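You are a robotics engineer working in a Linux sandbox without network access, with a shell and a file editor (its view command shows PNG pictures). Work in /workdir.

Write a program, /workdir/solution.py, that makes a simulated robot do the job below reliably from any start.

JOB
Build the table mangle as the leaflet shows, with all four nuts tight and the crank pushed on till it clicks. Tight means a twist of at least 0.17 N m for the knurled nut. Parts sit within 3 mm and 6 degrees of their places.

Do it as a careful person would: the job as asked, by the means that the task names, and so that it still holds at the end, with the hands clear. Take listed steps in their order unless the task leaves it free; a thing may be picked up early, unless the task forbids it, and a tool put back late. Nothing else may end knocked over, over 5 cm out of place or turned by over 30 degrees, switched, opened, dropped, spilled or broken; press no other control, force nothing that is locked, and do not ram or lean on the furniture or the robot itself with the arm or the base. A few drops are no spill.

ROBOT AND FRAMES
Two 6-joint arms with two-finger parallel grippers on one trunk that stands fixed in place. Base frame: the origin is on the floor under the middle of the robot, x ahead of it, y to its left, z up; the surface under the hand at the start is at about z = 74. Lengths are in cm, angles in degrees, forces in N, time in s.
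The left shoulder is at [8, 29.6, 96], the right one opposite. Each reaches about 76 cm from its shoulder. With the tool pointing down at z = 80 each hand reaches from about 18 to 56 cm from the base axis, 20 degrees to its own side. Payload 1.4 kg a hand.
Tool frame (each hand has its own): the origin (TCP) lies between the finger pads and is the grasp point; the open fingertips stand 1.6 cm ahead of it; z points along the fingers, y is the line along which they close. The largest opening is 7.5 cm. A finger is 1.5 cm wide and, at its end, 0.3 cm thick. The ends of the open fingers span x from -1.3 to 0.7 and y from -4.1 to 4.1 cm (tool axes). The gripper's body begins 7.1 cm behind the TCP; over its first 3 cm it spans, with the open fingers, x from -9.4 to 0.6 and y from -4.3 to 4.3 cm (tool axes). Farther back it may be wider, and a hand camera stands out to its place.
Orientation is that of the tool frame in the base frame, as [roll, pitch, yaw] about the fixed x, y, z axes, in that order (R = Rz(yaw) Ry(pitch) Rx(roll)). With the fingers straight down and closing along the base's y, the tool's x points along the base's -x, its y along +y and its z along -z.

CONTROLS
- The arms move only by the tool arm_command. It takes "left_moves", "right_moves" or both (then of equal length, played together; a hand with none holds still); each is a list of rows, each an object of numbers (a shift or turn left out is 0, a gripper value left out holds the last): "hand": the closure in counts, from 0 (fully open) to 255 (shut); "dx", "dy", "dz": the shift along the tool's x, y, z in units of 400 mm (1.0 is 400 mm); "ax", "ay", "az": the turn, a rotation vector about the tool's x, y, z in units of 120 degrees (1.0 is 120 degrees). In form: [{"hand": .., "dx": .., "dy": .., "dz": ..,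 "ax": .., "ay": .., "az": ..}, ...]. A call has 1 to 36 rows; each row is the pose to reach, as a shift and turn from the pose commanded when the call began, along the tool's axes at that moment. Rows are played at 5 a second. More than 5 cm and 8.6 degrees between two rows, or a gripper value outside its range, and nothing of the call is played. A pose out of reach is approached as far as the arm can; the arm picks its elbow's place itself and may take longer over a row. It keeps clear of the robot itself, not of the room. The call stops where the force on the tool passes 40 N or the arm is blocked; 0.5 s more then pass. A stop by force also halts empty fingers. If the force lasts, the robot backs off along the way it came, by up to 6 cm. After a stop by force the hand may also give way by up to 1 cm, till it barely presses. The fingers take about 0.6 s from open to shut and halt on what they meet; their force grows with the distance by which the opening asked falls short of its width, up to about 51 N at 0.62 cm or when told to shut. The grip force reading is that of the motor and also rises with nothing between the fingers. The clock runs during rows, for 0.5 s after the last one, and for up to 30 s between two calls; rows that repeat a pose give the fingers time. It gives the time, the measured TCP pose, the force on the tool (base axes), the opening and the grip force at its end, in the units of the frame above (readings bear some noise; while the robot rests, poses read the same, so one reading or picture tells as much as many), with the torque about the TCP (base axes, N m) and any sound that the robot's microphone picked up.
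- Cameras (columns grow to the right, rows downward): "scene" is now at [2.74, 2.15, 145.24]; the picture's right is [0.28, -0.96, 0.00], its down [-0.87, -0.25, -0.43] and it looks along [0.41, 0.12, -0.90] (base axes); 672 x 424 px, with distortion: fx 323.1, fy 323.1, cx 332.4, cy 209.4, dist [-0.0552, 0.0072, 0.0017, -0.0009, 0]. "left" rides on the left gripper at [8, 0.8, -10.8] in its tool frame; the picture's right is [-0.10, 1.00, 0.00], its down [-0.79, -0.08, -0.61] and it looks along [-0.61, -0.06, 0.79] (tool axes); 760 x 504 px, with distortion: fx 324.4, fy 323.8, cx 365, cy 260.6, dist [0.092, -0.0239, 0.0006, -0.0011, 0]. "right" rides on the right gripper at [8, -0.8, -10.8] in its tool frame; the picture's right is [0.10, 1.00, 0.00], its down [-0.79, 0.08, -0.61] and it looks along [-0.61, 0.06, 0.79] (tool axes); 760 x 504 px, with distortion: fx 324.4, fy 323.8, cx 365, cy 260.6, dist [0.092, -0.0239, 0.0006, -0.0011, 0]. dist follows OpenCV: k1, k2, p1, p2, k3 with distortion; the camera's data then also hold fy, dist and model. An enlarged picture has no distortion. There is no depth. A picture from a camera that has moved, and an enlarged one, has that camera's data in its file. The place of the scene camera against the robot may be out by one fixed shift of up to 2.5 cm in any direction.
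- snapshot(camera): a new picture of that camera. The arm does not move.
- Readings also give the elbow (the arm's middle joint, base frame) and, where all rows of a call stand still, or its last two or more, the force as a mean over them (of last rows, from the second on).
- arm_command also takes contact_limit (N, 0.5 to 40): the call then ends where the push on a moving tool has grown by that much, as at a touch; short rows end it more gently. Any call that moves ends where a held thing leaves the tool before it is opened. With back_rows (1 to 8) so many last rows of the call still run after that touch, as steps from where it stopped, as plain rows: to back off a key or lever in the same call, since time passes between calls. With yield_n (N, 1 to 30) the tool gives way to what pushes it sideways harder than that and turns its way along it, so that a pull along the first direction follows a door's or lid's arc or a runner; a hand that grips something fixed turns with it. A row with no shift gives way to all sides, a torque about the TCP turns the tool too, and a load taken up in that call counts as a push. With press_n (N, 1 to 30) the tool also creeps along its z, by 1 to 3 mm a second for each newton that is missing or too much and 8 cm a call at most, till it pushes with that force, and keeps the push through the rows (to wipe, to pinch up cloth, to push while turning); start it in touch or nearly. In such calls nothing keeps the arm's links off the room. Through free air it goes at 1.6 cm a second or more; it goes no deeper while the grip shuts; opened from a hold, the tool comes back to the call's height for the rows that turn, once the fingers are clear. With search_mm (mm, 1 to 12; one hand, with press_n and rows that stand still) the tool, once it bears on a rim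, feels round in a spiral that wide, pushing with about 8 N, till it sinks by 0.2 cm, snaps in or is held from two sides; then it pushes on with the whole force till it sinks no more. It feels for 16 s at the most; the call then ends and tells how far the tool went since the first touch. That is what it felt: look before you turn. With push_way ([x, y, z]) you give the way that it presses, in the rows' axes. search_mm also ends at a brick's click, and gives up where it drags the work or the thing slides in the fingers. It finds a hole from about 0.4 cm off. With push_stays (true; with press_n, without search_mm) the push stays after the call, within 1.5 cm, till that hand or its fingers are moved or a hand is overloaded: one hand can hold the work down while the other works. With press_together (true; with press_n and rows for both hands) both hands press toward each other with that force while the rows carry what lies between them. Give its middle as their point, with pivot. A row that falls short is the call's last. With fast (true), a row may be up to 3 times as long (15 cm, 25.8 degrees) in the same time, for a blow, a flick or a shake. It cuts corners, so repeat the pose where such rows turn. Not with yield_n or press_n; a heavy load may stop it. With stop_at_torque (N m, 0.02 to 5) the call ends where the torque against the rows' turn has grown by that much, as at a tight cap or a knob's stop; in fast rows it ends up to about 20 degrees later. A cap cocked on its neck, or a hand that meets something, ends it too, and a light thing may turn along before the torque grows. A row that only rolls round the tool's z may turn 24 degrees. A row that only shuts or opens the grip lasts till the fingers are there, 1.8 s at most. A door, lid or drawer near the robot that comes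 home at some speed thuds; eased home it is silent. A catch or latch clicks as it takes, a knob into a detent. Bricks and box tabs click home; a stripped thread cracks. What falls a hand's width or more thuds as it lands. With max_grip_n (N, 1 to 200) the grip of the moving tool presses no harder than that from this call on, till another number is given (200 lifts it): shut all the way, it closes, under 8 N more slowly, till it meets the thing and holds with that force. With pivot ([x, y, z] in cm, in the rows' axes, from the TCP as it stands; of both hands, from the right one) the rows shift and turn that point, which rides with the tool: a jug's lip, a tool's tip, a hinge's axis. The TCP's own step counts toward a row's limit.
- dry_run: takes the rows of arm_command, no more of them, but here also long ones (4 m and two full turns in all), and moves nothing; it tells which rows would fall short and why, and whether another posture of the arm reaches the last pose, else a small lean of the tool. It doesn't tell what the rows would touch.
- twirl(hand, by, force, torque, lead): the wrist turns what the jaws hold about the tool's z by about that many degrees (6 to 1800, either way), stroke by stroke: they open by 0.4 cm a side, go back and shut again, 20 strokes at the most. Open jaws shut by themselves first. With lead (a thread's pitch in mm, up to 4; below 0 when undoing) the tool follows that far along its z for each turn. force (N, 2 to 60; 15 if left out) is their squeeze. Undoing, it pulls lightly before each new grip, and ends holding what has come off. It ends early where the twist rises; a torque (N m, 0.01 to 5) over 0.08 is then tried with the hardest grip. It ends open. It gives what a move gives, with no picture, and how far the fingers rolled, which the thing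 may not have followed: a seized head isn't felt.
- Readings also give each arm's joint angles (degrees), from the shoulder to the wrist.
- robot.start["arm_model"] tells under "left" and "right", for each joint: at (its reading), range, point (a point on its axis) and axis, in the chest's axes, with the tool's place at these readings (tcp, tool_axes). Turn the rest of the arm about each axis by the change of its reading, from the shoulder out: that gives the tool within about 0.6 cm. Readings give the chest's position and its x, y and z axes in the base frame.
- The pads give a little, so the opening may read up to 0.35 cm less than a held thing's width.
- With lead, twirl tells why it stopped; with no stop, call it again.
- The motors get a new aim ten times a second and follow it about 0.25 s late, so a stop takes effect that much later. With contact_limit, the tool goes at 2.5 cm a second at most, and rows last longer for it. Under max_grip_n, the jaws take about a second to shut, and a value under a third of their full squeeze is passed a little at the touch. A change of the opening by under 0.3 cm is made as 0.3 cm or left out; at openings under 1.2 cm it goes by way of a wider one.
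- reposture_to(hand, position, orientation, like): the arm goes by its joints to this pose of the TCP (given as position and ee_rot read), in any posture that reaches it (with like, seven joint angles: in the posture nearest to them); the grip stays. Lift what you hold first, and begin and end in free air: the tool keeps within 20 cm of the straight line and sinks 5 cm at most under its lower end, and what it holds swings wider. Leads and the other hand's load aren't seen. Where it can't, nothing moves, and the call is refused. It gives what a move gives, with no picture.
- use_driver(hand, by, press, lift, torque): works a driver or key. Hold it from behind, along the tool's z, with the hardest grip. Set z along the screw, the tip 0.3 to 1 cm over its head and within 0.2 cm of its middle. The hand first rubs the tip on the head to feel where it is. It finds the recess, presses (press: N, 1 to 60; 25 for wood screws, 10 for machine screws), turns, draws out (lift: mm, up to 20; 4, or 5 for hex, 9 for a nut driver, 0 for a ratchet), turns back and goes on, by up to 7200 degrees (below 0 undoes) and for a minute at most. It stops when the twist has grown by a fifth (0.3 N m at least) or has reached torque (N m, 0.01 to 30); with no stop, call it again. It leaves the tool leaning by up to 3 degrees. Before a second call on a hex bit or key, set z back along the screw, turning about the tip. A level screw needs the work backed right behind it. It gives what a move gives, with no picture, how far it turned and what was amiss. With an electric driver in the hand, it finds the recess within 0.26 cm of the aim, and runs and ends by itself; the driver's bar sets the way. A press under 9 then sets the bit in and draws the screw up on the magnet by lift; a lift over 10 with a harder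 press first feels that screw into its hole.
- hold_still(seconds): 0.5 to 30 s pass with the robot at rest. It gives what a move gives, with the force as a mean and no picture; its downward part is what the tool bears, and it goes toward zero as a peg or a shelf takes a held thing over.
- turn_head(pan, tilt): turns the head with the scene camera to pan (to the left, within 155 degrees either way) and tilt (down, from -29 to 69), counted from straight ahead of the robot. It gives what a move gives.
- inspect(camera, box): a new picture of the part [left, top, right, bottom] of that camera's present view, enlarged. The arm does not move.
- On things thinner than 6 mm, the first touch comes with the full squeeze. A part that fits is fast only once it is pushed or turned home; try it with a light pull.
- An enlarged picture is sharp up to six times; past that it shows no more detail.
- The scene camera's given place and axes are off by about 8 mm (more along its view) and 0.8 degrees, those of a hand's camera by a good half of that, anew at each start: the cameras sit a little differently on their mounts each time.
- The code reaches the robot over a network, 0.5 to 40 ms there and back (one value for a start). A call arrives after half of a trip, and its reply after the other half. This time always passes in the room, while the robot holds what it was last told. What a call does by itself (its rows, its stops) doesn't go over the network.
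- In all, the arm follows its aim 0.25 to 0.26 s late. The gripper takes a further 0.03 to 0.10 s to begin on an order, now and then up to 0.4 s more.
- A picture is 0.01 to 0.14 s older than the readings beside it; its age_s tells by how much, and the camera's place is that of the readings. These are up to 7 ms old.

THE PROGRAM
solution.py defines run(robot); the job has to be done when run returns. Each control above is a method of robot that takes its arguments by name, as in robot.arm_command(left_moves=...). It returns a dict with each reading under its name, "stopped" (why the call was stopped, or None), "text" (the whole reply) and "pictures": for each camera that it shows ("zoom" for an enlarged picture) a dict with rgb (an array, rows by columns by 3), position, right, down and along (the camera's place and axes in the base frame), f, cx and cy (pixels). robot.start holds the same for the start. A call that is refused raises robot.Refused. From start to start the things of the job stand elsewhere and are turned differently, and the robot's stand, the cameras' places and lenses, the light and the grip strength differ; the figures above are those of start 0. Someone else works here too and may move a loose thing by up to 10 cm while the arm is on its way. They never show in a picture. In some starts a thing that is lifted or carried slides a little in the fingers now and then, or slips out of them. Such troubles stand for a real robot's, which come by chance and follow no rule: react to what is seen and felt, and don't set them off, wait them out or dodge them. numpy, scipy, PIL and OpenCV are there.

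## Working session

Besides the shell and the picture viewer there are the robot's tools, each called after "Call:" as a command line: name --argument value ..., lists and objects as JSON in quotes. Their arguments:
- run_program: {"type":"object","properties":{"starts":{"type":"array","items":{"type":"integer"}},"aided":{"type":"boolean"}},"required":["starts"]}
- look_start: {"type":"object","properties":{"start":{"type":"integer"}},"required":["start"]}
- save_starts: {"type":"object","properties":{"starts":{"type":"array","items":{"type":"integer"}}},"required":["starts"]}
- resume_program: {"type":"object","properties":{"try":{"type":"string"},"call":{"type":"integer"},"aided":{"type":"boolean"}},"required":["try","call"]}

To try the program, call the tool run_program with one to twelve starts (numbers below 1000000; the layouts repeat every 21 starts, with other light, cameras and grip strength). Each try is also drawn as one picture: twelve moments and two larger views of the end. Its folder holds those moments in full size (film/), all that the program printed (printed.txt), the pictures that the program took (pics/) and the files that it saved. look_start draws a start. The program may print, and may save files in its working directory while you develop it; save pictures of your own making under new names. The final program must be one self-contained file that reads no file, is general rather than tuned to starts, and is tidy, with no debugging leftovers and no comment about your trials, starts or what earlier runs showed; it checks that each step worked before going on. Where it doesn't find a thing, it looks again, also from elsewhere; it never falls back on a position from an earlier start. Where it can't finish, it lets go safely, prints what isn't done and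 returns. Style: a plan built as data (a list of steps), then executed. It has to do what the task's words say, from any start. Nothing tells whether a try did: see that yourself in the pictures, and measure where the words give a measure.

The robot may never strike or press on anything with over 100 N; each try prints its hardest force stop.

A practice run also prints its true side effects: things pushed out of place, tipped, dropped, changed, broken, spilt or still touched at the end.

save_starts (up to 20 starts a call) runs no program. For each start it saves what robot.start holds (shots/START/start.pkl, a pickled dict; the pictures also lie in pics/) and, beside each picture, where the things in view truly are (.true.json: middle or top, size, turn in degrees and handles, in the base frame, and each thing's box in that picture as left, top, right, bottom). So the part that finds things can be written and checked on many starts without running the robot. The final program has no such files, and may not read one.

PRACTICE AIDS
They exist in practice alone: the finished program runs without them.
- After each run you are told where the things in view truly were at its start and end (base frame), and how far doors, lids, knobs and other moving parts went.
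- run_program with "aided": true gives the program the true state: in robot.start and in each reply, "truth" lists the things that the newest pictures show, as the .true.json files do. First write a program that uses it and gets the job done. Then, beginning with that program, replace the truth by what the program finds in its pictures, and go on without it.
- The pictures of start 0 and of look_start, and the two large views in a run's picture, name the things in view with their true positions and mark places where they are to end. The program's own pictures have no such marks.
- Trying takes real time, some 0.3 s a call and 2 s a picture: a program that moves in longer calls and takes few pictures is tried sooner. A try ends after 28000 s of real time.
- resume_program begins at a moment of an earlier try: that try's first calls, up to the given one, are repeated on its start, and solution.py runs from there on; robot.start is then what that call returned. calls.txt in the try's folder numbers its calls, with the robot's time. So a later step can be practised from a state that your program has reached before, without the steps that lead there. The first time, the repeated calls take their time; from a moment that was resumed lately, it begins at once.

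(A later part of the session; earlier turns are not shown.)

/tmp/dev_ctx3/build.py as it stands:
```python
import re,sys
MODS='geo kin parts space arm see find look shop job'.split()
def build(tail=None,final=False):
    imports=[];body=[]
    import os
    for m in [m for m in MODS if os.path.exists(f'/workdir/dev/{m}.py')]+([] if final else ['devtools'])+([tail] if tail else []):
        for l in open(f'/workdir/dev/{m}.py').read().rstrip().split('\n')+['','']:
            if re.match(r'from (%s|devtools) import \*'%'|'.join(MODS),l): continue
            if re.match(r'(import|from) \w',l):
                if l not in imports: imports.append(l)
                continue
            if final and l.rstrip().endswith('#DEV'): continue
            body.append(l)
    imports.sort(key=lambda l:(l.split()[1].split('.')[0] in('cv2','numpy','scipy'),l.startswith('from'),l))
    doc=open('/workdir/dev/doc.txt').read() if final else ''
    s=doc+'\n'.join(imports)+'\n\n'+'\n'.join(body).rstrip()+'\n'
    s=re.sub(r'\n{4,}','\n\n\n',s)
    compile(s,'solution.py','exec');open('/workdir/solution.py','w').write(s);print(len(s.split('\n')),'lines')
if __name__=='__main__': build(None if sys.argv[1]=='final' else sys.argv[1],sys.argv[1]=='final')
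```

```bash
cd /workdir/dev; sed -n 268,293p shop.py; cat move.py; cat devtools.py; cat build.py; cat ../L
```

```text
            if min(cost for _, cost in ways) > REGRIP_COST + 1 and np.isfinite(start.taking()).any():
                stops = [Station(thing.kind, T, self.arms, start.relief, cost=c) for c, T in self.free_poses(thing)]
                ways[k] = cheapest_legs(start, stops, goals)
        k = int(np.argmin([cost for _, cost in ways]))
        if ways[k][0] is None:
            raise NoGrip(f'no grip is to be had on the {things[0].kind.name}')
        return things[k], starts[k], *ways[k]

    def bring(self, things, goals):
        """Gets one of some things into a hand with a grip that suits one of some stations, regripping if need be.

        Returns the arm, the station and the pose that the thing is to have there."""
        kind = things[0].kind
        for _ in range(7):
            thing, start, legs, cost = self.legs_for(things, goals)
            k, g, _, end = legs[0]
            arm, grip, width = self.arms[k], kind.grips[g], kind.widths[g]
            thing.T = thing.T @ kind.turns[np.argmin(start.taking()[k, :, g])]
            T = end.T @ kind.turns[np.argmin(end.costs[k, :, g])]
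            trace('legs', kind.name, len(legs), cost, arm.side, 'leans', lean_of(thing.T @ grip), lean_of(T @ grip), thing.centre, T[:3, 3])  #DEV
            self.take(arm, thing, grip, width)
            if len(legs) == 1:
                return arm, end, T
            self.put(arm, T)
            things = [thing]
        raise Trouble(f'the {kind.name} does not come to lie as it should')
from shop import *

# ---------------------------------------------------------------- moving things over the table

GYRATION, FRAME_FRICTION, RUN_UP = 13., 24., 6.
FINGERTIP = np.array([0.25, 0, 1.47])
STRIDES = 2 * np.exp(1j * np.radians(np.arange(0, 360, 15)))
LANE = Shape([box(-16.5, 16.5, -10.5, 10.5, 0, 8)])
FOOTPRINT = np.vstack([line_of(a, b, 1.6)[1:] for loop in [rounded(14.95, 7.43, 2)[::3]] for a, b in zip(loop, np.roll(loop, 1, 0))] +
                      [[(x, y) for x in (-13.3, -11.7, 11.7, 13.3) for y in (-9.4, 9.4)]]) @ (1, 1j)
HOLDS = np.array([x + 1j * y for x in (CHEEK, -CHEEK) for y in (2.4, -2.4, BOARD_PEG, -BOARD_PEG)])
HOLD_OF_GRIP = np.abs((FRAME.grips[:, :2, 3] @ (1, 1j))[:, None] - HOLDS).argmin(1)
MOVABLE = {RAIL: 1.5, PAN: 2.5, BOARD: 3., CRANK: 4., WOOD: 1., BRASS: 1., SPRING: 1., NUT: 1.}


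def dragged(middle, facing, hold, step):
    """The frame after a short drag by one of its points. Places and directions on the table are complex numbers."""
    lever = facing * hold
    turn = np.exp(1j * (step * lever.conj()).imag / (GYRATION ** 2 + np.abs(lever) ** 2))
    return middle + step + lever * (1 - turn), facing * turn


def drag_force(lever, step):
    """The force that makes the frame follow such a drag."""
    spin_rate = (step * lever.conj()).imag / (GYRATION ** 2 + np.abs(lever) ** 2)
    slide = step - 1j * spin_rate * lever
    return FRAME_FRICTION * slide / np.hypot(np.abs(slide), GYRATION * spin_rate)


def frame_pose(middle, facing):
    return on_table([middle.real, middle.imag, np.angle(facing, deg=True)])


def discomfort(middle, facing):
    """How badly a place of the frame suits the work of the left arm on it."""
    out = middle - foot('left')[:2] @ (1, 1j)
    studs = np.abs(out[..., None] + facing[..., None] * HOLDS[[0, 1, 4, 5]])
    skew = np.abs((facing * out.conj()).real) / np.abs(out)
    return ((np.maximum(0, studs - 40) / 6) ** 2 + (np.maximum(0, 26 - studs) / 3) ** 2).sum(-1) + (np.maximum(0, np.abs(out) - 37) / 3) ** 2 + (skew / 0.45) ** 2


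@lru_cache(None)
def frame_grip_table(side):
    """For each hold, distance and heading of the frame, the grips that an arm can take, as bits."""
    distance, angle = np.meshgrid(np.arange(90.), np.radians(np.arange(0, 360, 5)), indexing='ij')
    F = np.tile(np.eye(4), distance.shape + (1, 1))
    F[..., :3, :3], F[..., 0, 3], F[..., 1:3, 3] = spin(2, angle), foot(side)[0] + distance, (foot(side)[1], TABLE)
    table = np.zeros((len(HOLDS),) + distance.shape, np.int64)
    for g, hold in enumerate(HOLD_OF_GRIP):
        table[hold] |= (solve_joints(side, F @ FRAME.grips[g])[1] > 9) << np.sum(HOLD_OF_GRIP[:g] == hold)
    return table


def frame_grips_at(middle, facing, hold):
    """The grips, as bits, that the arms can take on a hold of the frame."""
    bits = 0
    for side in SIDES:
        out = middle - foot(side)[:2] @ (1, 1j)
        angle = np.round(np.angle(facing / out, deg=True) / 5).astype(int) % 72
        bits = bits << 30 | frame_grip_table(side)[hold, np.minimum(89, np.round(np.abs(out)).astype(int)), angle]
    return bits


def fingertip_poses(points, directions, rng):
    """Tool poses with the shut fingertips at some points and along some directions, rolled at random."""
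    z = unit(directions)
    x = unit(np.cross(z, rng.normal(size=z.shape)))
    T = np.tile(np.eye(4), (len(z), 1, 1))
    T[:, :3, :3] = np.stack([x, np.cross(z, x), z], -1)
    T[:, :3, 3] = points - T[:, :3, :3] @ FINGERTIP
    return T


class Drag:
    """A straight pull on a hold of the frame, with the places that the frame passes."""

    def __init__(self, middle, facing, hold, way, count):
        self.hold, self.way, self.step, self.places = hold, way, STRIDES[way], [(middle, facing)]
        for _ in range(count):
            self.places.append(dragged(*self.places[-1], HOLDS[hold], self.step))
        self.poses = np.array([frame_pose(*place) for place in self.places])


class Mover(Shop):
    """Drags the frame, and whatever else is out of reach, to where the hands can work."""

    def see_frame(self, views, spread):
        """Brings the frame's pose up to date as a hand's camera sees it."""
        frame = self.frame
        hold = stiffness((spread, spread, 0.1 + spread / 3), (0.2 + spread, 0.2 + spread, 0.2 + 2 * spread))
        steps = np.arange(-1, 2) * spread if spread > 0.2 else [0]
        starts = [frame.T @ shift(a, b) for a in steps for b in steps]
        score, T, _ = best_fit(views, frame.shape, starts, hold, max(0.07, spread / 2), self.cover(frame), 3, 0.035)
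        trace('frame', score, untwist(inv(frame.T) @ T) * UNITS, view=views[0], items=[(frame.shape, T)])  #DEV
        if score > 0.25:
            self.set_frame(T)
        return score

    def chart(self, things, margin):
        """For each cell of the table, as bits, which of some things lie within a margin; the last bit is for all else."""
        cells = np.stack(np.meshgrid(*map(np.arange, CELLS), indexing='ij'), -1) * CELL + CORNER
        fixed = [(t.shape, t.T) for t in self.things if t not in things and t is not self.frame]
        chart = ((Relief(fixed).under(cells, margin) > TABLE + 0.1) | (inset(self.outline, cells) < margin - 1)) << len(things)
        for bit, thing in enumerate(things):
            heights = np.zeros(CELLS, np.float32)
            stamp(heights, thing.shape, thing.T)
            chart |= (cv2.dilate(heights, disc(margin / CELL)) > 0) << bit
        return chart

    def frame_ways(self, banned):
        """The best series of drags for the frame, and the things that lie in its way. Some first drags are banned."""
        things = self.of_kind(*MOVABLE)
        prices, hard, soft = [MOVABLE[t.kind] for t in things], self.chart(things, 0.3), self.chart(things, 1.4)

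        def met(chart, middle, facing):
            points = middle[..., None] + facing[..., None] * FOOTPRINT
            return np.bitwise_or.reduce(chart[cell_of(np.stack([points.real, points.imag], -1))], -1)

        def price(bits):
            return sum(p * (bits >> bit & 1) for bit, p in enumerate(prices))

        middle, facing = (self.frame.T[:2, [3, 0]].T @ (1, 1j))[:, None]
        hold = np.arange(len(HOLDS))[:, None]
        best, close = (discomfort(middle, facing)[0], [], 0), met(soft, middle, facing) & ~(1 << len(things))
        costs, struck, ways = np.zeros(1), np.zeros(1, int), [[]]
        for depth in range(6):
            m, f, cost, bits = (a[:, None, None] + np.zeros((len(HOLDS), len(STRIDES)), a.dtype) for a in (middle, facing, costs, struck))
            grips, layers = frame_grips_at(m, f, hold), []
            cost += 0.5 + 0.1 * (np.abs(HOLDS.imag) < 5)[:, None]
            for k in banned * (depth == 0):
                cost[0][k] = np.inf
            for _ in range(11):
                m, f = dragged(m, f, HOLDS[hold], STRIDES)
                grips = grips & frame_grips_at(m, f, hold)
                pushing = np.maximum(0, -(STRIDES / (f * HOLDS[hold].real)).real * CHEEK / 2)
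                live = np.nonzero((grips > 0) & np.isfinite(cost))
                touched, near = met(hard, m[live], f[live]), met(soft, m[live], f[live])
                bits, cost, before = bits.copy(), np.full(cost.shape, np.inf), cost[live]
                bits[live] |= touched | near & ~close
                cost[live] = np.where(touched >> len(things), np.inf, before + 0.04 + 0.15 * pushing[live] + 0.6 * (near >> len(things)) + 0.2 * (near & close > 0))
                layers.append((m, f, cost, bits))
            m, f, cost, bits = map(np.array, zip(*layers))
            live = np.nonzero(np.isfinite(cost))
            m, f, cost, bits = m[live], f[live], cost[live], bits[live]
            total = cost + price(bits) + discomfort(m, f)
            cells = np.c_[m.real / 3, m.imag / 3, np.angle(f) * 6].round()[np.argsort(total)]
            chosen = np.argsort(total)[np.sort(np.unique(cells, axis=0, return_index=True)[1])[:300]]
            if not len(chosen):
                break
            ways = [ways[b] + [(middle[b], facing[b], h, d, n + 1)] for n, b, h, d in np.transpose(live)[chosen]]
            middle, facing, costs, struck = m[chosen], f[chosen], cost[chosen], bits[chosen]
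            best = min(best, (total[chosen[0]], ways[0], struck[0]), key=lambda b: b[0])
        trace('ways', best[0], len(best[1]))  #DEV
        return [Drag(*drag) for drag in best[1]], [t for bit, t in enumerate(things) if best[2] >> bit & 1]

    def grip_for(self, drag):
        """The arm and the number of the grip that suit a drag best, or None."""
        options, around, whole = [], self.relief(self.frame), self.relief()
        for arm in self.arms:
            for g in np.nonzero(HOLD_OF_GRIP == drag.hold)[0]:
                tools, opening = drag.poses @ FRAME.grips[g], FRAME.widths[g] + FRAME.spare
                q, room = arm.joints(np.concatenate([tools[[0, -1]] @ shift(z=-RUN_UP), tools]))
                if room.min() > 3 and arm.free(q, around, opening, 0.4, shy=False).all() and arm.free(q[0], whole, opening, shy=False):
                    options.append((FRAME.costs[g] + 0.3 * max(0, 15 - room.min()), arm, g))
        return min(options, key=lambda o: o[0])[1:] if options else None

    def drag_frame(self, drag, arm, g):
        """Grips the frame and pulls it along."""
        frame, grip, width = self.frame, FRAME.grips[g], FRAME.widths[g]
        self.go(arm, frame.T @ grip @ shift(z=-RUN_UP), width + FRAME.spare)
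        self.follow_frame(arm, 0.8)
        arm.reach(frame.T @ grip @ shift(z=-3))
        self.follow_frame(arm, 0.2)
        arrived = arm.feel(frame.T @ grip)
        if arrived:
            arm.close(200)
        trace('frame grip', arm.side, g, arm['width'], untwist(inv(frame.T @ grip) @ arm.T) * UNITS, np.array(arm['wrist_force']))  #DEV
        if arrived and abs(arm['width'] + 0.1 - width) < 0.5:
            start, held = frame.T @ inv(drag.poses[0]), inv(frame.T) @ arm.T
            for (_, facing), T in zip(drag.places, start @ drag.poses):
                force = drag_force(facing * HOLDS[drag.hold], drag.step)
                stopped = arm.push(T @ held, np.array([force.real, force.imag, 0]))
                trace('drag', force.real, force.imag, np.array(arm['wrist_force']), np.array(arm['torque']), arm['width'], (arm.T - T @ held)[:3, 3], rvec(arm.T @ inv(T @ held)) * 57.3, *frame_truth(self, T))  #DEV
                if stopped or gap(arm.T, T @ held)[0] > 3 or arm['width'] < width - 0.7:
                    break
            for _ in range(2):
                arm.push(arm.T, 0 * UP)
            self.set_frame(on_table(level(arm.T @ inv(held))))
        else:
            arm.commanded = arm.measured
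        arm.open(width + FRAME.spare)
        arm.move(arm.aim @ shift(z=-RUN_UP), 1.)
        arm.settle()
        self.follow_frame(arm, 1.5)
        trace('dragged', level(frame.T) - level(drag.poses[-1]), *frame_truth(self, frame.T))  #DEV

    def follow_frame(self, arm, spread):
        if self.see_frame([arm.look()], spread) < 0.3:
            raise Trouble('the frame is not where it was')
        self.set_frame(on_table(level(self.frame.T)) if spread > 1 else self.frame.T)

    def nudge_ways(self, thing):
        """Free straight slides of a thing, those first after which it is best to be gripped."""
        around, points, ways = self.relief(thing), apply(thing.T, thing.kind.skin), []
        for direction in section(circle(1, n=18), 2, 0):
            for length in range(1, 15):
                moved = points + length * direction
                if (around.under(moved, min(1.2, 0.2 * length)) > moved[:, 2] + 0.3).any() or inset(self.outline, moved).min() < min(0, length - 6):
                    break
                if length in (4, 8, 14):
                    station = Station(thing.kind, shift(*length * direction) @ thing.T, self.arms, around)
                    for k in range(len(self.arms)):
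                        station.check(k)
                    distance = min(np.linalg.norm((moved.mean(0) - foot(side))[:2]) for side in SIDES)
                    ways.append((min(station.taking().min(), 9.) + abs(distance - 38) / 4, length * direction))
        return [way for _, way in sorted(ways, key=lambda w: w[0])]

    def hook_for(self, thing, slide, n=60000):
        """The cost, the arm and the tool's pose with which the shut fingertips best slide a thing some way."""
        u, options, direction = self.rng.uniform, [], unit(slide)
        alone, around, whole = Relief([(thing.shape, thing.T)]), self.relief(thing), self.relief()
        across, rim = np.cross(UP, direction), apply(thing.T, thing.kind.skin)
        tips = rim[self.rng.integers(len(rim), size=n)] - direction * u(0.5, 4.5, (n, 1))
        tips[:, 2] = around.under(tips, 0.6) + u(0.35, 1.4, n)
        tips = tips[tips[:, 2] > alone.under(tips, 0.4)]
        for arm in self.arms:
            n, outward = len(tips), np.radians(heading(thing.centre - foot(arm.side)))
            lean = np.radians(u(0, 68, n))
            swing = outward + u(-1, 1, n) * np.interp(lean, (0.4, 0.9), (np.pi, 0.4))
            T = fingertip_poses(tips, np.c_[np.sin(lean) * np.cos(swing), np.sin(lean) * np.sin(swing), -np.cos(lean)], self.rng)
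            T = T[arm.joints(T)[1] > 2][:2500]
            q, room = arm.joints(np.array([T, raised(T, 3), *(shift(*slide * share) @ T for share in (0.5, 1.2))]))
            ok = np.nonzero(room.min(0) > 1.8)[0]
            ok = ok[arm.free(q[0, ok], whole, 0, 0.15, shy=False)]
            ok = ok[arm.free(q[2:, ok], around, 0, 0.1, shy=False).all(0)]
            points = apply(shift(*2 * direction) @ T[ok], hand(0)[1])
            bite = (alone.under(points, 0.1) - points[..., 2]).clip(0) * (hand(0)[1][:, 2] > -2)
            offset = np.abs(((points - rim.mean(0)) @ across * bite).sum(1)) / (bite.sum(1) + 1e-9)
            cost = (5 * offset / thing.shape.radius + 0.5 / (bite.max(1, initial=0) + 1e-9) + 2 * (1 + T[ok, 2, 2]) +
                    0.1 * np.maximum(0, 10 - room[:, ok].min(0)))
            options += [(c, arm, U) for c, U in zip(cost, T[ok]) if c < 8]
        return min(options, key=lambda o: o[0], default=(np.inf, None, None))

    def nudge(self, thing):
        """Slides a thing that cannot be gripped to a better place with the shut fingertips."""
        options = []
        for rank, slide in enumerate(self.nudge_ways(thing)):
            cost, arm, T = self.hook_for(thing, slide)
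            options += [(cost + 0.2 * rank, arm, T, slide)] if arm else []
            if len(options) == 4:
                break
        if not options:
            raise NoGrip(f'the {thing.kind.name} is out of reach')
        cost, arm, T, slide = min(options, key=lambda o: o[0])
        trace('nudge', thing.kind.name, cost, arm.side, slide, T[:3, 3] - thing.centre, T[:3, 2])  #DEV
        hook = inv(thing.T) @ T
        self.go(arm, raised(T, 3), 0.)
        self.confirm(arm, thing)
        T = pose(T, apply(thing.T, hook[:3, 3]))
        T = next(U for U in (shift(*unit(slide) * k) @ T for k in np.arange(0, 3, 0.1)) if arm.joints(raised(U, 2))[1] > 1)
        arm.sag = np.zeros(6)
        arm.reach(raised(T, 1.5))
        if arm.feel(T):
            arm.feel(shift(*slide * 1.15) @ raised(T, 0.1 - min(0.7, apply(T, FINGERTIP)[2] - self.ground(T[:3, 3])[2] - 0.35)), limit=25.)
        trace('nudged', (arm.T - T)[:3, 3], np.array(arm['wrist_force']))  #DEV
        thing.T = shift(*(arm.T - T)[:2, 3] * 0.85) @ thing.T
        arm.move(raised(arm.T, 5))
        self.lose(thing, arm)

    def fetch(self, things, goals):
        """Like bring, but a thing that no hand can take is nudged."""
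        try:
            return self.bring(things, goals)
        except NoGrip:
            self.nudge(things[self.rng.integers(len(things))])
            raise

    def clear_away(self, thing, keep_off):
        """Sets a thing down somewhere off some shapes."""
        relief = self.relief(thing)
        stops = [Station(thing.kind, T, self.arms, relief, cost=c) for c, T in self.free_poses(thing, keep_off)]
        if not stops:
            raise Trouble(f'there is no room to set the {thing.kind.name} aside')
        arm, _, T = self.fetch([thing], stops)
        self.put(arm, T)

    def place_frame(self):
        """Clears the way and drags the frame till it stands where the arms can work on it."""
        banned = []
        for _ in range(40):
            drags, things = self.frame_ways(banned)
            trace('way', [(int(d.hold), int(np.angle(d.step, deg=True)), 2 * len(d.poses) - 2) for d in drags], [t.kind.name for t in things])  #DEV
            if not drags:
                return
            choice = self.grip_for(drags[0])
            if things:
                self.clear_away(min(things, key=lambda t: t.shape.radius), [(LANE, T) for drag in drags for T in drag.poses[::-2]])
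            elif choice:
                self.drag_frame(drags[0], *choice)
            banned = [] if things or choice else banned + [(drags[0].hold, drags[0].way)]
        raise Trouble('the frame does not come to stand within reach')
from job import *
import pickle,time,os,traceback,io,json
np.set_printoptions(precision=2,suppress=True,linewidth=200)
UNITS=np.array([1,1,1,57.3,57.3,57.3])
DEV=dict(log=None,n=0,calls=0,t0=time.time(),robot=None)
def overlay(view,items):
    img=view.rgb.copy()
    for sh,T in items:
        t=Trace(view,sh,T,.1,(),700)
        for u,c in zip(t.uv,t.contour): cv2.circle(img,tuple(int(a) for a in np.round(u*16)),10,(0,255,0) if c else (0,255,255),-1,cv2.LINE_AA,4)
    return img
def trace(*a,view=None,items=()):
    if DEV['log'] is None: DEV['log']=open('log.txt','w');os.makedirs('dbg',exist_ok=True)
    def f(x):
        if isinstance(x,(float,np.floating)): return '%.2f'%x
        if isinstance(x,tuple): return '('+' '.join(map(f,x))+')'
        if isinstance(x,np.ndarray) and x.ndim==1: return '['+' '.join('%.2f'%v for v in x)+']'
        return str(x)
    s='c%d %s'%(DEV['calls'],' '.join(map(f,a)))
    if view is not None:
        DEV['n']+=1;s+=' #%d'%DEV['n'];cv2.imwrite('dbg/%03d.jpg'%DEV['n'],overlay(view,items)[...,::-1],[1,85])
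        pickle.dump(dict(call=getattr(view,'call',None),T=view.T,f=view.f,c=view.c,tool=getattr(view,'tool',None),width=getattr(view,'width',None),items=[T for _,T in items],text=s),open('dbg/%03d.pkl'%DEV['n'],'wb'))
    print(s,file=DEV['log'],flush=True)
class Counted:
    def __init__(s,r): s._r=r;s.start=r.start;s.Refused=r.Refused;s.truth={}
    def __getattr__(s,name):
        f=getattr(s._r,name)
        def g(**k):
            r=f(**k);DEV['calls']+=1;s.last=r
            if r.get('truth'): s.truth=r['truth']
            if r.get('stopped') or name in('twirl',) or any(w in r.get('text','') for w in('sound','click','thud','crack','heard','short','reach','clear','itself')): trace('REPLY',name,{a:b for a,b in k.items() if 'moves' not in a},' | '.join(l for l in r['text'].split('\n') if not l.startswith(('left_','right_','chest','head','truth','left joints','right joints')))[:600])
            return r
        return g
_look=Arm.look
def _look2(self,*a,**k):
    v=_look(self,*a,**k);v.call=DEV['calls'];v.width=self.opening;return v
Arm.look=_look2
NAMES={'mangle frame':FRAME,'coil spring':SPRING,'wide peg board':PEG_BOARD,**{k.name:k for k in PARTS}}
def from_truth(t):
    k=NAMES[t['name']];c=np.array(t['centre'])
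    R=turn_z(t['yaw']-90) if 'roller' in k.name else turn_z(t['yaw'])
    return Thing(k,shift(*c)@R@shift(*-k.shape.centre))
class _P(pickle.Pickler):
    def persistent_id(s,o):
        if isinstance(o,Kind): return ('kind',o.name)
        if isinstance(o,Counted): return ('robot',0)
        if isinstance(o,Shape):
            for k in PARTS+FIXTURES:
                if k.shape is o: return ('shape',k.name)
        if isinstance(o,type) and o.__module__==Shop.__module__: return ('class',o.__name__)
        if isinstance(o,dict) and 'pictures' in o and 'text' in o: return ('reply',0)
def save_state(shop,tag):
    shop.left.take_reply(shop.robot.hold_still(seconds=0.5))
    with open('state_%s.pkl'%tag,'wb') as f:
        _P(f).dump((DEV['calls'],shop))
    trace('STATE',tag,'t=%.0f'%shop.left.reply['t'],'real=%.0f'%(time.time()-DEV['t0']))
def load_state(path,robot):
    class U(pickle.Unpickler):
        def persistent_load(s,p):
            K={k.name:k for k in PARTS+FIXTURES}
            return {'kind':lambda:K[p[1]],'shape':lambda:K[p[1]].shape,'robot':lambda:robot,'class':lambda:globals()[p[1]],'reply':lambda:robot.start}[p[0]]()
    DEV['calls'],shop=U(open('/workdir/runs/'+path,'rb')).load();shop.__class__=Fitter;DEV['shop']=shop
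    for a in shop.arms: a.shunned=getattr(a,'shunned',[]);a.measured=reading_pose(robot.start,a.side) if a.side+'_position' in robot.start else a.measured
    return shop
def upright(shop):
    for t in shop.of_kind(WOOD):
        if t.T[2,2]<-.5: t.T=t.T@TURNED_OVER
REC=[]
_play=Arm.play
def _play2(self,commands,*a,**k):
    r=_play(self,commands,*a,**k)
    REC.append((DEV['calls'],self.side,np.array(commands[-1]),self.measured,np.array(self['wrist_force']),np.array(self['torque']),self['width'],r))
    return r
Arm.play=_play2
def guarded(f):
    def run(robot):
        robot=Counted(robot)
        try: f(robot)
        except Exception: trace(traceback.format_exc())
        pickle.dump(REC,open('rec.pkl','wb'));trace('END real=%.0f'%(time.time()-DEV['t0']))
    return run
def dbg_view(run,n):
    import glob
    d=glob.glob('/workdir/runs/%03d_*'%run)[0];m=pickle.load(open(d+'/dbg/%03d.pkl'%n,'rb'))
    js=[(f,json.load(open(f))) for f in sorted(glob.glob(d+'/pics/*_zoom.json'))]
    ref=cv2.imread(d+'/dbg/%03d.jpg'%n).astype(float)
    c=[(np.abs(cv2.imread(f[:-4]+'png')-ref).mean(),f,j) for f,j in js if abs(j['f']-m['f'])<.6 and abs(j['cx']-m['c'][0])<.6 and abs(j['cy']-m['c'][1])<.6]
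    _,f,j=min(c,key=lambda x:x[0]);v=View(dict(j,rgb=cv2.imread(f[:-4]+'png')[...,::-1]),m['T'])
    v.tool,v.items,v.width,v.file=m['tool'],m['items'],m['width'],f
    if v.tool is not None: v.cover=[(hand(v.width)[0],v.tool,.12)]
    return v
def truth(robot,*names,fresh=True):
    t=robot.snapshot(camera='scene')['truth'] if fresh else robot.truth;F=[x for x in t if x['name']=='mangle frame'][0];c=np.array(F['centre'])-(0,0,10.7)
    yaw=F['yaw'] if 'shop' not in DEV or abs(wrap(F['yaw']-level(DEV['shop'].frame.T)[2]))<90 else F['yaw']+180
    for x in t:
        if any(n in x['name'] for n in names):
            p=apply(turn_z(-yaw),np.array(x['centre'])-c)
            if abs(p[1])<11 and abs(p[0])<26: trace('  TRUE',x['name'],p,wrap(x['yaw']-yaw),'tilt',x.get('tilt'),np.array(x.get('foot_top_z',[74,74]))-74)
def frame_truth(shop,T):
    if not shop.robot.truth: return []
    F=[x for x in shop.robot.snapshot(camera='scene')['truth'] if x['name']=='mangle frame'][0];c=apply(T,FRAME.shape.centre)
    return ['TRUE',np.array(F['centre'])-c,(F['yaw']-level(T)[2]+90)%180-90,'tilt',F.get('tilt')]
_gauge=Fitter.gauge
def _gauge2(self,arm,spread):
    _gauge(self,arm,spread);t=self.robot.truth;th=arm.held
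    F=[x for x in t if x['name']=='mangle frame'] if t else []
    c=[x for x in t if NAMES.get(x['name']) is th.kind] if F else []
    if c:
        F=F[0];yaw=F['yaw']+180*(abs(wrap(F['yaw']-level(self.frame.T)[2]))>90);mine=apply(inv(self.frame.T),th.centre)
        e=min([mine-apply(turn_z(-yaw),np.array(x['centre'])-F['centre']+(0,0,10.7)) for x in c],key=np.linalg.norm);trace('  ERR',th.kind.name,e,'tilt',np.degrees(np.arccos(abs(th.T[2,2]))),[x.get('tilt') for x in c])
Fitter.gauge=_gauge2
def do_steps(shop,robot,steps):
    for i in steps:
        r=shop.persist(getattr(shop,PLAN[i].action),PLAN[i])
        if robot.truth: truth(robot,PLAN[i].kind.name)
        shop.result=r;save_state(shop,str(i))
import re,sys
MODS='geo kin parts space arm see find look shop move job'.split()
def build(tail=None,final=False):
    imports=[];body=[]
    import os
    for m in [m for m in MODS if os.path.exists(f'/workdir/dev/{m}.py')]+([] if final else ['devtools'])+([tail] if tail else []):
        for l in open(f'/workdir/dev/{m}.py').read().rstrip().split('\n')+['','']:
            if re.match(r'from (%s|devtools) import \*'%'|'.join(MODS),l): continue
            if re.match(r'(import|from) \w',l):
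                if l not in imports: imports.append(l)
                continue
            if final and l.rstrip().endswith('#DEV'): continue
            body.append(l)
    imports.sort(key=lambda l:(l.split()[1].split('.')[0] in('cv2','numpy','scipy'),l.startswith('from'),l))
    doc=open('/workdir/dev/doc.txt').read() if final else ''
    s=doc+'\n'.join(imports)+'\n\n'+'\n'.join(body).rstrip()+'\n'
    s=re.sub(r'\n{4,}','\n\n\n',s)
    compile(s,'solution.py','exec');open('/workdir/solution.py','w').write(s);print(len(s.split('\n')),'lines')
if __name__=='__main__': build(None if sys.argv[1]=='final' else sys.argv[1],sys.argv[1]=='final')
#!/bin/bash
cd /workdir; d=$(ls -d runs/*|tail -1); cut -c1-${W:-170} $d/log.txt | grep -v -e ' large ' -e ' sight ' | grep -E -v "${1:-XXXX}" | sed 's/-0\.00/0/g; s/0\.00/0/g; s/ 0\./ ./g; s/-0\./-./g; s/\[0\./[./g; s/wooden bearing/wood/; s/brass bearing/brass/; s/knurled nut/nut/'
```

```bash
cd /workdir/dev; cat look.py space.py; ls; cat maps.py
```

```text
from find import *

# ---------------------------------------------------------------- looking round

SCENE_TILES = [[x, y, x + 240, y + 151] for y in (0, 136, 273) for x in (0, 216, 432)]
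LANDMARKS = (FRAME, BOARD, RAIL, PEG_BOARD, TOP_ROLLER, DRIVE_ROLLER)
LARGE = (RAIL, DRIVE_ROLLER, TOP_ROLLER, BOARD, PEG_BOARD, PAN, CRANK)
UNKNOWN_TABLE = Shape([box(16, 100, -70, 110, TABLE, TABLE + STUD_TOP + 1)])


class Lookout(Stock):
    """The robot's cameras and the arms that carry them."""

    def __init__(self, robot):
        super().__init__()
        self.robot, self.rng = robot, np.random.default_rng(1)
        self.left, self.right = self.arms = Arm(robot, 'left'), Arm(robot, 'right')
        self.left.other, self.right.other = self.right, self.left
        self.scene = self.scene_tint = self.last_place = None
        self.scene_fix, self.sightings = np.eye(4), []

    def relief(self, *without):
        if not self.things:
            return Relief([(UNKNOWN_TABLE, np.eye(4))])
        out = list(without) + [arm.held for arm in self.arms]
        return Relief([(t.shape, t.T) for t in self.things if t not in out])

    def carry(self, T):
        super().carry(T)
        self.scene_fix = T @ self.scene_fix
        self.sightings = [(arm, q, T @ seen, root) for arm, q, seen, root in self.sightings]

    def park(self, arm, swing=115):
        swing *= SIDES[arm.side]
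        T = tool(swing, 8, 0, foot(arm.side) + apply(turn_z(swing), (21, 0, 5)))
        if gap(arm.T, T)[0] > 3:
            arm.travel(T, self.relief())

    def go(self, arm, T, opening=None, relief=None):
        """Takes an arm to a pose, with the other one out of its way."""
        other = arm.other
        if np.linalg.norm(other.balls()[:, None] - np.linspace(foot(arm.side), T[:3, 3], 6), axis=2).min() < 28:
            self.park(other, 45)
        arm.travel(T, relief or self.relief(), opening)

    def scene_view(self, points=None, spare=2.):
        """The whole scene in a sharp picture, or the part of it that shows some points."""
        if points is None:
            self.scene = self.robot.snapshot(camera='scene')['pictures']['scene']
            view = stitch(self.scene, [self.robot.inspect(camera='scene', box=b)['pictures']['zoom'] for b in SCENE_TILES])
        else:
            area = picture_box(self.scene, apply(inv(self.scene_fix @ View(self.scene).T), points), spare)
            view = View(self.robot.inspect(camera='scene', box=area)['pictures']['zoom'])
        view.T, view.cover = self.scene_fix @ view.T, [(ROBOT_BODY, np.eye(4), 0.5)] + self.left.bulk() + self.right.bulk()
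        return view

    def scan(self, view, point, tint, *without, detail=22.):
        """Makes a view of the table near a point ready for a search for unknown things."""
        steps = np.arange(-1, 1, 0.02) * 0.6 * view.size[0] / view.f * np.linalg.norm(view.T[:3, 3] - point)
        region = np.array([(point[0] + a, point[1] + b, TABLE) for a in steps for b in steps])
        scan = Scan(view.shrunk(detail * np.linalg.norm(view.T[:3, 3] - point) / view.f), region, tint)
        self.screen(scan, *without)
        return scan

    def map_table(self):
        """Finds the table and the large things on it with the scene camera."""
        for arm in self.arms:
            self.park(arm)
        ahead = heading(self.robot.start['pictures']['scene']['along'])
        for pan in (ahead, 20., 45., -5.):
            self.robot.turn_head(pan=float(pan), tilt=58.)
            view = self.scene_view()
            view.cover, self.things = [], []
            scan = Scan(view, TABLE_MIDDLE)
            self.outline, self.scene_tint = scan.table(), scan.white[1:]
            for kind in (FRAME, LEAFLET, BOARD, PEG_BOARD, RAIL):
                self.find_large(scan, kind, 1.5)
            if self.of_kind(FRAME):
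                break
        else:
            self.things = []
            raise Trouble('the frame is not to be seen')
        for _ in range(2):
            T = true_level(view, self.things) @ inv(view.T)
            self.carry(T)
            view.T = T @ view.T
        self.things, scan = [], Scan(view, TABLE_MIDDLE)
        for kind in (FRAME, LEAFLET):
            self.find_large(scan, kind)
        shown = scan.table()
        scan.keep_to(shown)
        self.outline = cv2.boxPoints(cv2.minAreaRect(shown)).astype(float)
        for kind in LARGE:
            self.find_large(scan, kind)
        trace('map', *[t.kind.name for t in self.things], view=view, items=[(t.shape, t.T) for t in self.things])  #DEV
        if not self.of_kind(FRAME):
            self.things = []
            raise Trouble('the frame is not to be seen')

    def take_in(self, scan, enlarge, farthest):
        """Adds the missing things that a scan shows, and notes the bare table in it."""
        for kind in self.missing(LARGE):
            self.find_large(scan, kind, 0.3)
        self.find_small(scan, enlarge)
        low, high = scan.view.project(self.grid), scan.view.project(self.grid + (0, 0, 2))
        self.seen |= (scan.view.inside(low, 8) & scan.view.inside(high, 8) & ~lookup(scan.hidden, low) &
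                      (np.linalg.norm(self.grid - scan.eye, axis=-1) < farthest))
        trace('missing', *[k.name for k in self.missing()], view=scan.view, items=[(t.shape, t.T) for t in self.things])  #DEV

    def survey(self):
        """Checks the map against the scene camera and looks for what is missing."""
        for arm in self.arms:
            self.park(arm)
        view = self.scene_view()
        scan = Scan(view, TABLE_MIDDLE, self.scene_tint)
        self.screen(scan)
        scan.keep_to(self.outline)
        self.take_in(scan, lambda point: self.scan(self.scene_view(point[None]), point, self.scene_tint), 150)

    def viewpoints(self, arm, points, near, far, margin=3., n=4000):
        """Reachable tool poses from which the camera sees most of some points, with their joint angles."""
        u, middle = self.rng.uniform, points.mean(0)
        outward = heading(middle - foot(arm.side))
        R = (spin(2, np.radians(outward + u(-115, 115, n))) @ spin(1, np.radians(u(-42, 25, n))) @
             spin(0, np.radians(u(-25, 25, n))) @ TOOL_DOWN[:3, :3])
        aim = apply(arm.mount, unit(np.c_[u(-0.3, 0.3, n), u(-0.3, 0.5, n), np.ones(n)]) * u(near, far, (n, 1)))
        T = np.tile(np.eye(4), (n, 1, 1))
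        T[:, :3, :3], T[:, :3, 3] = R, middle - (R @ aim[..., None])[..., 0]
        q, room = arm.joints(T)
        T, q = T[room > 5], q[room > 5]
        ok = arm.free(q, self.relief(), FULL_OPENING, margin, shy=False)
        T, q = T[ok][:300], q[ok][:300]
        camera = View(arm.camera, arm.mount)
        uv = camera.pixels(apply(inv(T @ arm.mount), points))
        seen = camera.inside(uv, 15) & (lookup(camera.mask(hand(FULL_OPENING)[0], np.eye(4)), uv) == 0)
        eyes = np.repeat((T @ arm.mount)[:, :3, 3], len(points), 0)
        for shape, U in [(ROBOT_BODY, np.eye(4))] + [(t.shape, t.T) for t in self.things if not t.kind.small]:
            if shape.distance(apply(inv(U), points)).mean() > 0.3:
                X = apply(inv(U), np.tile(points, (len(T), 1)))
                seen &= ~shape.blocks(X, apply(inv(U), eyes), 0.2).reshape(seen.shape)
        share = seen.mean(1)
        ok = (share > 0.85 * share.max(initial=0)) & (share > 0.2)
        return T[ok], q[ok]

    def visit(self, points, near, far, arms=None):
        """Brings a hand's camera to where it looks down on some points. Returns the arm, or None."""
        middle = points.mean(0)
        for arm in arms or sorted(self.arms, key=lambda a: np.linalg.norm(middle - foot(a.side)) - 8 * (a is self.left)):
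            for stretch in (1, 1.6):
                T, q = self.viewpoints(arm, points, near, far * stretch) if arm.held is None else ([], [])
                if len(T):
                    rays = (T @ arm.mount)[:, :3, 3] - middle
                    cost = (np.abs(unit(rays)[:, 2] - 0.82) * 200 + np.linalg.norm(rays, axis=1) * 2 +
                            np.abs(q - arm.q)[:, 3:].max(1) / 4)
                    self.go(arm, T[np.argmin(cost)], FULL_OPENING)
                    return arm
        return None

    def sweep(self, kinds, near=None, looks=10):
        """Looks with the hands' cameras at the unseen parts of the table till some kinds are all found."""
        reach = np.min([np.linalg.norm((self.grid - foot(side))[..., :2], axis=-1) for side in SIDES], 0)
        open_ = (inset(self.outline, self.grid) > -3) & (reach < 70) & (self.relief().under(self.grid, 0.6) < TABLE + 1.3)
        for _ in range(looks):
            wanted = self.missing(kinds)
            unseen = open_ & ~self.seen
            if not wanted or not unseen.any():
                break
            likely = [near] if near is not None else [t.centre for t in self.things if t.kind.small == wanted[0].small]
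            distance = np.linalg.norm(self.grid[:, :, None, :2] - np.array(likely + [foot('left')])[:, :2], axis=-1)
            weight = unseen * (0.02 + np.exp(-distance[..., :max(1, len(likely))].min(-1) / (8 if wanted[0].small else 25)))
            weight = cv2.GaussianBlur(weight, (0, 0), 3 if wanted[0].small else 6) * unseen
            middle = self.grid.reshape(-1, 3)[np.argmax(weight)]
            patch = unseen & (np.linalg.norm(self.grid - middle, axis=-1) < 10)
            points = self.grid[patch][::max(1, patch.sum() // 25)] + (0, 0, 1)
            open_ &= np.linalg.norm(self.grid - middle, axis=-1) > 5
            arm = self.visit(points, 22, 30)
            if arm:
                view = arm.look(points, 5 if wanted[0].small else 14)
                self.take_in(self.scan(view, middle, arm.tint, detail=13),
                             lambda point: self.scan(arm.look(point[None], 3.5), point, arm.tint), 50)

    def sight(self, arm, thing, spread):
        """Finds a landmark although the camera may point some degrees wrong, and learns the arm's errors from it."""
        view = arm.look(apply(thing.T, thing.shape.corners), 1 + spread / 2)
        eye = shift(*view.T[:3, 3])
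        grid = np.arange(-spread, spread + 0.1, 1.5)
        starts = [eye @ pose(rot(view.T[:3, :3] @ np.radians([a, b, 0]))) @ inv(eye) @ thing.T for a in grid for b in grid]
        score, T, information = best_fit([view], thing.shape, starts, stiffness(2, 3), 0.45, self.cover(thing))
        trace('sight', arm.side, thing.kind.name, score, gap(T, thing.T), view=view, items=[(thing.shape, T)])  #DEV
        if score < 0.42:
            return False
        A = adjoint(inv(view.tool) @ T)
        doubt = A @ (np.linalg.inv(information) + np.linalg.inv(stiffness(0.12, 0.25))) @ A.T
        root = np.linalg.cholesky(np.linalg.inv(doubt + np.linalg.inv(stiffness(0.08, 0.2)))).T
        self.sightings.append((arm, view.q, thing.T @ inv(T) @ view.tool, root))
        if arm.tint is None:
            arm.tint = Scan(view, table_grid(0.5).reshape(-1, 3)).white[1:]
        self.carry(fit_errors(self.arms, self.sightings))
        return True

    def calibrate(self, arm, count):
        """Looks at landmarks from poses spread over the arm's reach."""
        marks = [t for t in self.of_kind(*LANDMARKS) if np.linalg.norm((t.centre - foot(arm.side))[:2]) < 62 or t is self.frame]
        for _ in range(count + 4):
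            known = [s[1] for s in self.sightings if s[0] is arm]
            if len(known) >= count:
                break
            options = []
            for thing in [self.frame] if len(known) < 2 else self.rng.permutation(marks)[:3]:
                skin = apply(thing.T, thing.kind.skin[::len(thing.kind.skin) // 20])
                T, q = self.viewpoints(arm, skin, 20, 34 if known and thing is not self.frame else 55, 3. if known else 7.)
                apart = np.linalg.norm((q[:, None] - np.array(known + [arm.q])) * (2, 1, 1, 1, 1.5, 0.7), axis=2).min(1)
                options += [(a - np.abs(p - arm.q).max() / 5, U, thing) for a, U, p in zip(apart, T, q)]
            if options:
                _, T, thing = max(options, key=lambda o: o[0])
                self.go(arm, T, FULL_OPENING)
                self.sight(arm, thing, 3 if len(known) > 1 else 9)
        if sum(s[0] is arm for s in self.sightings) < count / 2:
            raise Trouble(f'the {arm.side} camera does not find the things that the scene camera shows')
from parts import *

# ---------------------------------------------------------------- free space

CELL, CORNER, CELLS = 0.2, np.array([-40., -90.]), (720, 1040)
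ROBOT_BODY = Shape([box(-4, 16, -42, 42, 79, 85)] + [cone(2, foot(side)[:2], 4.5, 4.5, 85, 99) for side in SIDES])
ROBOT_NECK = Shape([cone(2, (0, 0), 5, 5, 85, 152)])


def cell_of(X):
    ij = np.round((X[..., :2] - CORNER) / CELL).astype(int)
    return np.clip(ij[..., 0], 0, CELLS[0] - 1), np.clip(ij[..., 1], 0, CELLS[1] - 1)


def stamp(heights, shape, T):
    """Raises a height map to the top of a shape."""
    for solid in shape.solids:
        corners = apply(T, solid.corners)
        (i0, i1), (j0, j1) = cell_of(np.array([corners.min(0) - CELL, corners.max(0) + CELL]))
        x, y = np.ogrid[i0:i1 + 1, j0:j1 + 1]
        top, bottom = np.inf, -np.inf
        for a, b, c, d in solid.planes @ inv(T):
            z = (CELL / 2 * math.hypot(a, b) - d - a * (x * CELL + CORNER[0]) - b * (y * CELL + CORNER[1]))
            if c >= 0:
                top = np.minimum(top, z / max(c, 1e-6))
            else:
                bottom = np.maximum(bottom, z / min(c, -1e-6))
        top = np.where(top >= bottom, np.minimum(top, corners[:, 2].max()), 0)
        heights[i0:i1 + 1, j0:j1 + 1] = np.maximum(heights[i0:i1 + 1, j0:j1 + 1], top)


def disc(radius):
    n = int(radius + 0.5)
    return (np.hypot(*np.ogrid[-n:n + 1, -n:n + 1]) <= radius + 0.3).astype(np.uint8)


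class Relief:
    """Height map of the table, the robot's trunk and some shapes."""

    def __init__(self, items):
        self.heights = np.full(CELLS, TABLE, np.float32)
        for shape, T in items + [(ROBOT_BODY, np.eye(4)), (ROBOT_NECK, np.eye(4))]:
            stamp(self.heights, shape, T)
        self._swollen = {}

    def under(self, X, radius):
        """The greatest height within a radius of each point."""
        pool = 1 if radius < 1.5 else 4
        if radius not in self._swollen:
            heights = self.heights.reshape(CELLS[0] // pool, pool, -1, pool).max((1, 3))
            self._swollen[radius] = cv2.dilate(heights, disc(radius / CELL / pool))
        i, j = cell_of(X)
        return self._swollen[radius][i // pool, j // pool]

    def clear(self, X, radius, above=None):
        """Whether balls about the points (last but one axis) all stay above the relief."""
        return (X[..., 2] - (radius if above is None else above) > self.under(X, radius)).all(-1)


def line_of(a, b, pace):
    """Steps from a to b, both included, none longer than pace in any coordinate."""
    return np.linspace(a, b, max(1, math.ceil(np.max(np.abs(b - a) / pace))) + 1)


def find_route(a, b, free, pace, spread, rng, tries=500):
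    """Corners of a short route from a to b along which free holds, or None."""
    def open_between(p, q):
        steps = line_of(p, q, pace)[1:-1]
        return not len(steps) or (free(steps[::3]).all() and free(steps).all())

    def length(route):
        return np.linalg.norm(np.diff(route, axis=0) / pace, axis=1).sum()

    if open_between(a, b):
        return [a, b]
    trees = [([a], [0]), ([b], [0])]
    for n in range(tries):
        centres = a + rng.uniform(-0.1, 1.1, (24, 1)) * (b - a)
        samples = centres + rng.normal(size=centres.shape) * spread * (0.3 + min(1.5, n / 60))
        samples = samples[free(samples)]
        if not len(samples):
            continue
        joined = []
        for nodes, parents in trees:
            nearest = np.argsort(np.linalg.norm((np.array(nodes) - samples[0]) / pace, axis=1))[:2]
            parent = next((k for k in nearest if open_between(nodes[k], samples[0])), None)
            if parent is not None:
                nodes.append(samples[0])
                parents.append(parent)
                branch, k = [samples[0]], parent
                while k:
                    branch, k = branch + [nodes[k]], parents[k]
                joined.append(branch + [nodes[0]])
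        if len(joined) == 2:
            route = joined[0][::-1] + joined[1][1:]
            break
    else:
        return None
    for _ in range(40):
        if len(route) == 2:
            break
        k = rng.integers(1, len(route) - 1)
        middle = route[k] + rng.uniform(0.1, 0.6) * (route[k - 1] + rng.uniform() * (route[k + 1] - route[k - 1]) - route[k])
        for shorter in (route[:k] + route[k + 1:], route[:k] + [middle] + route[k + 1:]):
            changed = shorter[k - 1:k + 1 + len(shorter) - len(route) + 1]
            if length(shorter) < length(route) and all(map(open_between, changed, changed[1:])):
                route = shorter
                break
    return route
__pycache__
a1.pkl
a1.py
a2.py
a3.pkl
a3.py
a4.py
arm.py
build.py
c1.py
d1.py
d2.py
d3.py
d4.py
d5.py
d6.py
d7.py
d8.py
d9.py
dbg.py
devtools.py
e1.py
e2.py
e3.py
e4.py
e5.py
e6.py
e7.py
e8.py
e9.py
ed.py
find.py
frame0.pkl
g1.py
g2.pkl
g2.py
geo.py
job.py
k0.py
k1.py
kin.py
lib0.py
look.py
m1.py
m2.py
maps.py
mont.py
move.py
old
p1.py
parts.py
parts0.py
q1.py
q10.py
q11.py
q12.py
q13.py
q14.py
q2.py
q3.py
q4.py
q5.py
q6.py
q7.py
q8.py
q9.py
s1.py
s2.py
s3.py
s4.py
s5.py
s6.py
see.py
shop.py
space.py
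t1.py
t2.py
t3.py
from devtools import *
import glob
import builtins;builtins.trace=lambda *a,**k:None;builtins.UNITS=UNITS
class R: start={}
def all_maps():
    out={}
    for f in sorted(glob.glob('/workdir/runs/03[123]_start*/state_map.pkl')):
        out[int(f.split('start')[1].split('/')[0])%21]=f.replace('/workdir/runs/','')
    return dict(sorted(out.items()))
COL={'red':(60,60,190),'black':(30,30,30),'steel':(120,120,120),'cream':(170,220,230),'white':(255,255,255),'pine':(110,190,230),'oak':(90,150,200),'brown':(40,80,140),'brass':(0,200,230)}
def draw(shop,s=4,extra=(),text=''):
    W,H=int(170*s),int(112*s);img=np.full((H,W,3),225,np.uint8)
    P=lambda X:np.round(np.c_[(112-X[:,1])*s,(95-X[:,0])*s]).astype(np.int32)
    cv2.fillConvexPoly(img,P(shop.outline),(205,195,180))
    for so in ROBOT_BODY.solids: cv2.fillConvexPoly(img,cv2.convexHull(P(so.corners)),(150,150,150))
    for t in sorted(shop.things,key=lambda t:t.centre[2]):
        for so in sorted(t.shape.solids,key=lambda so:so.corners[:,2].max()):
            h=cv2.convexHull(P(apply(t.T,so.corners)));cv2.fillConvexPoly(img,h,COL[t.kind.paint])
            if t.kind is FRAME: cv2.polylines(img,[h],True,(0,0,90),1)
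    for sh,T,c in extra:
        for so in sh.solids[:1]: cv2.polylines(img,[cv2.convexHull(P(apply(T,so.corners)))],True,c,1)
    for side in SIDES:
        for r in (40,55,68): cv2.circle(img,tuple(map(int,P(foot(side)[None])[0])),int(r*s),(0,150,0),1)
    cv2.putText(img,text,(5,20),0,.7,(0,0,0),2)
    return img
def sheet(imgs,cols,f):
    while len(imgs)%cols: imgs.append(imgs[0]*0)
    cv2.imwrite('/workdir/pics/'+f,np.vstack([np.hstack(imgs[i:i+cols]) for i in range(0,len(imgs),cols)]))
if __name__=='__main__':
    imgs=[]
    for n,f in all_maps().items():
        shop=load_state(f,R);imgs.append(draw(shop,3,text=str(n)))
        c=shop.of_kind(CRANK)[0];print(n,'crank',c.centre[:2],'%.0f'%heading(c.T[:,0]),'%.0f'%c.T[2,1],'r=%.0f'%np.linalg.norm((c.centre-foot('left'))[:2]))
    sheet(imgs[:12],3,'maps1.png');sheet(imgs[12:],3,'maps2.png')
```

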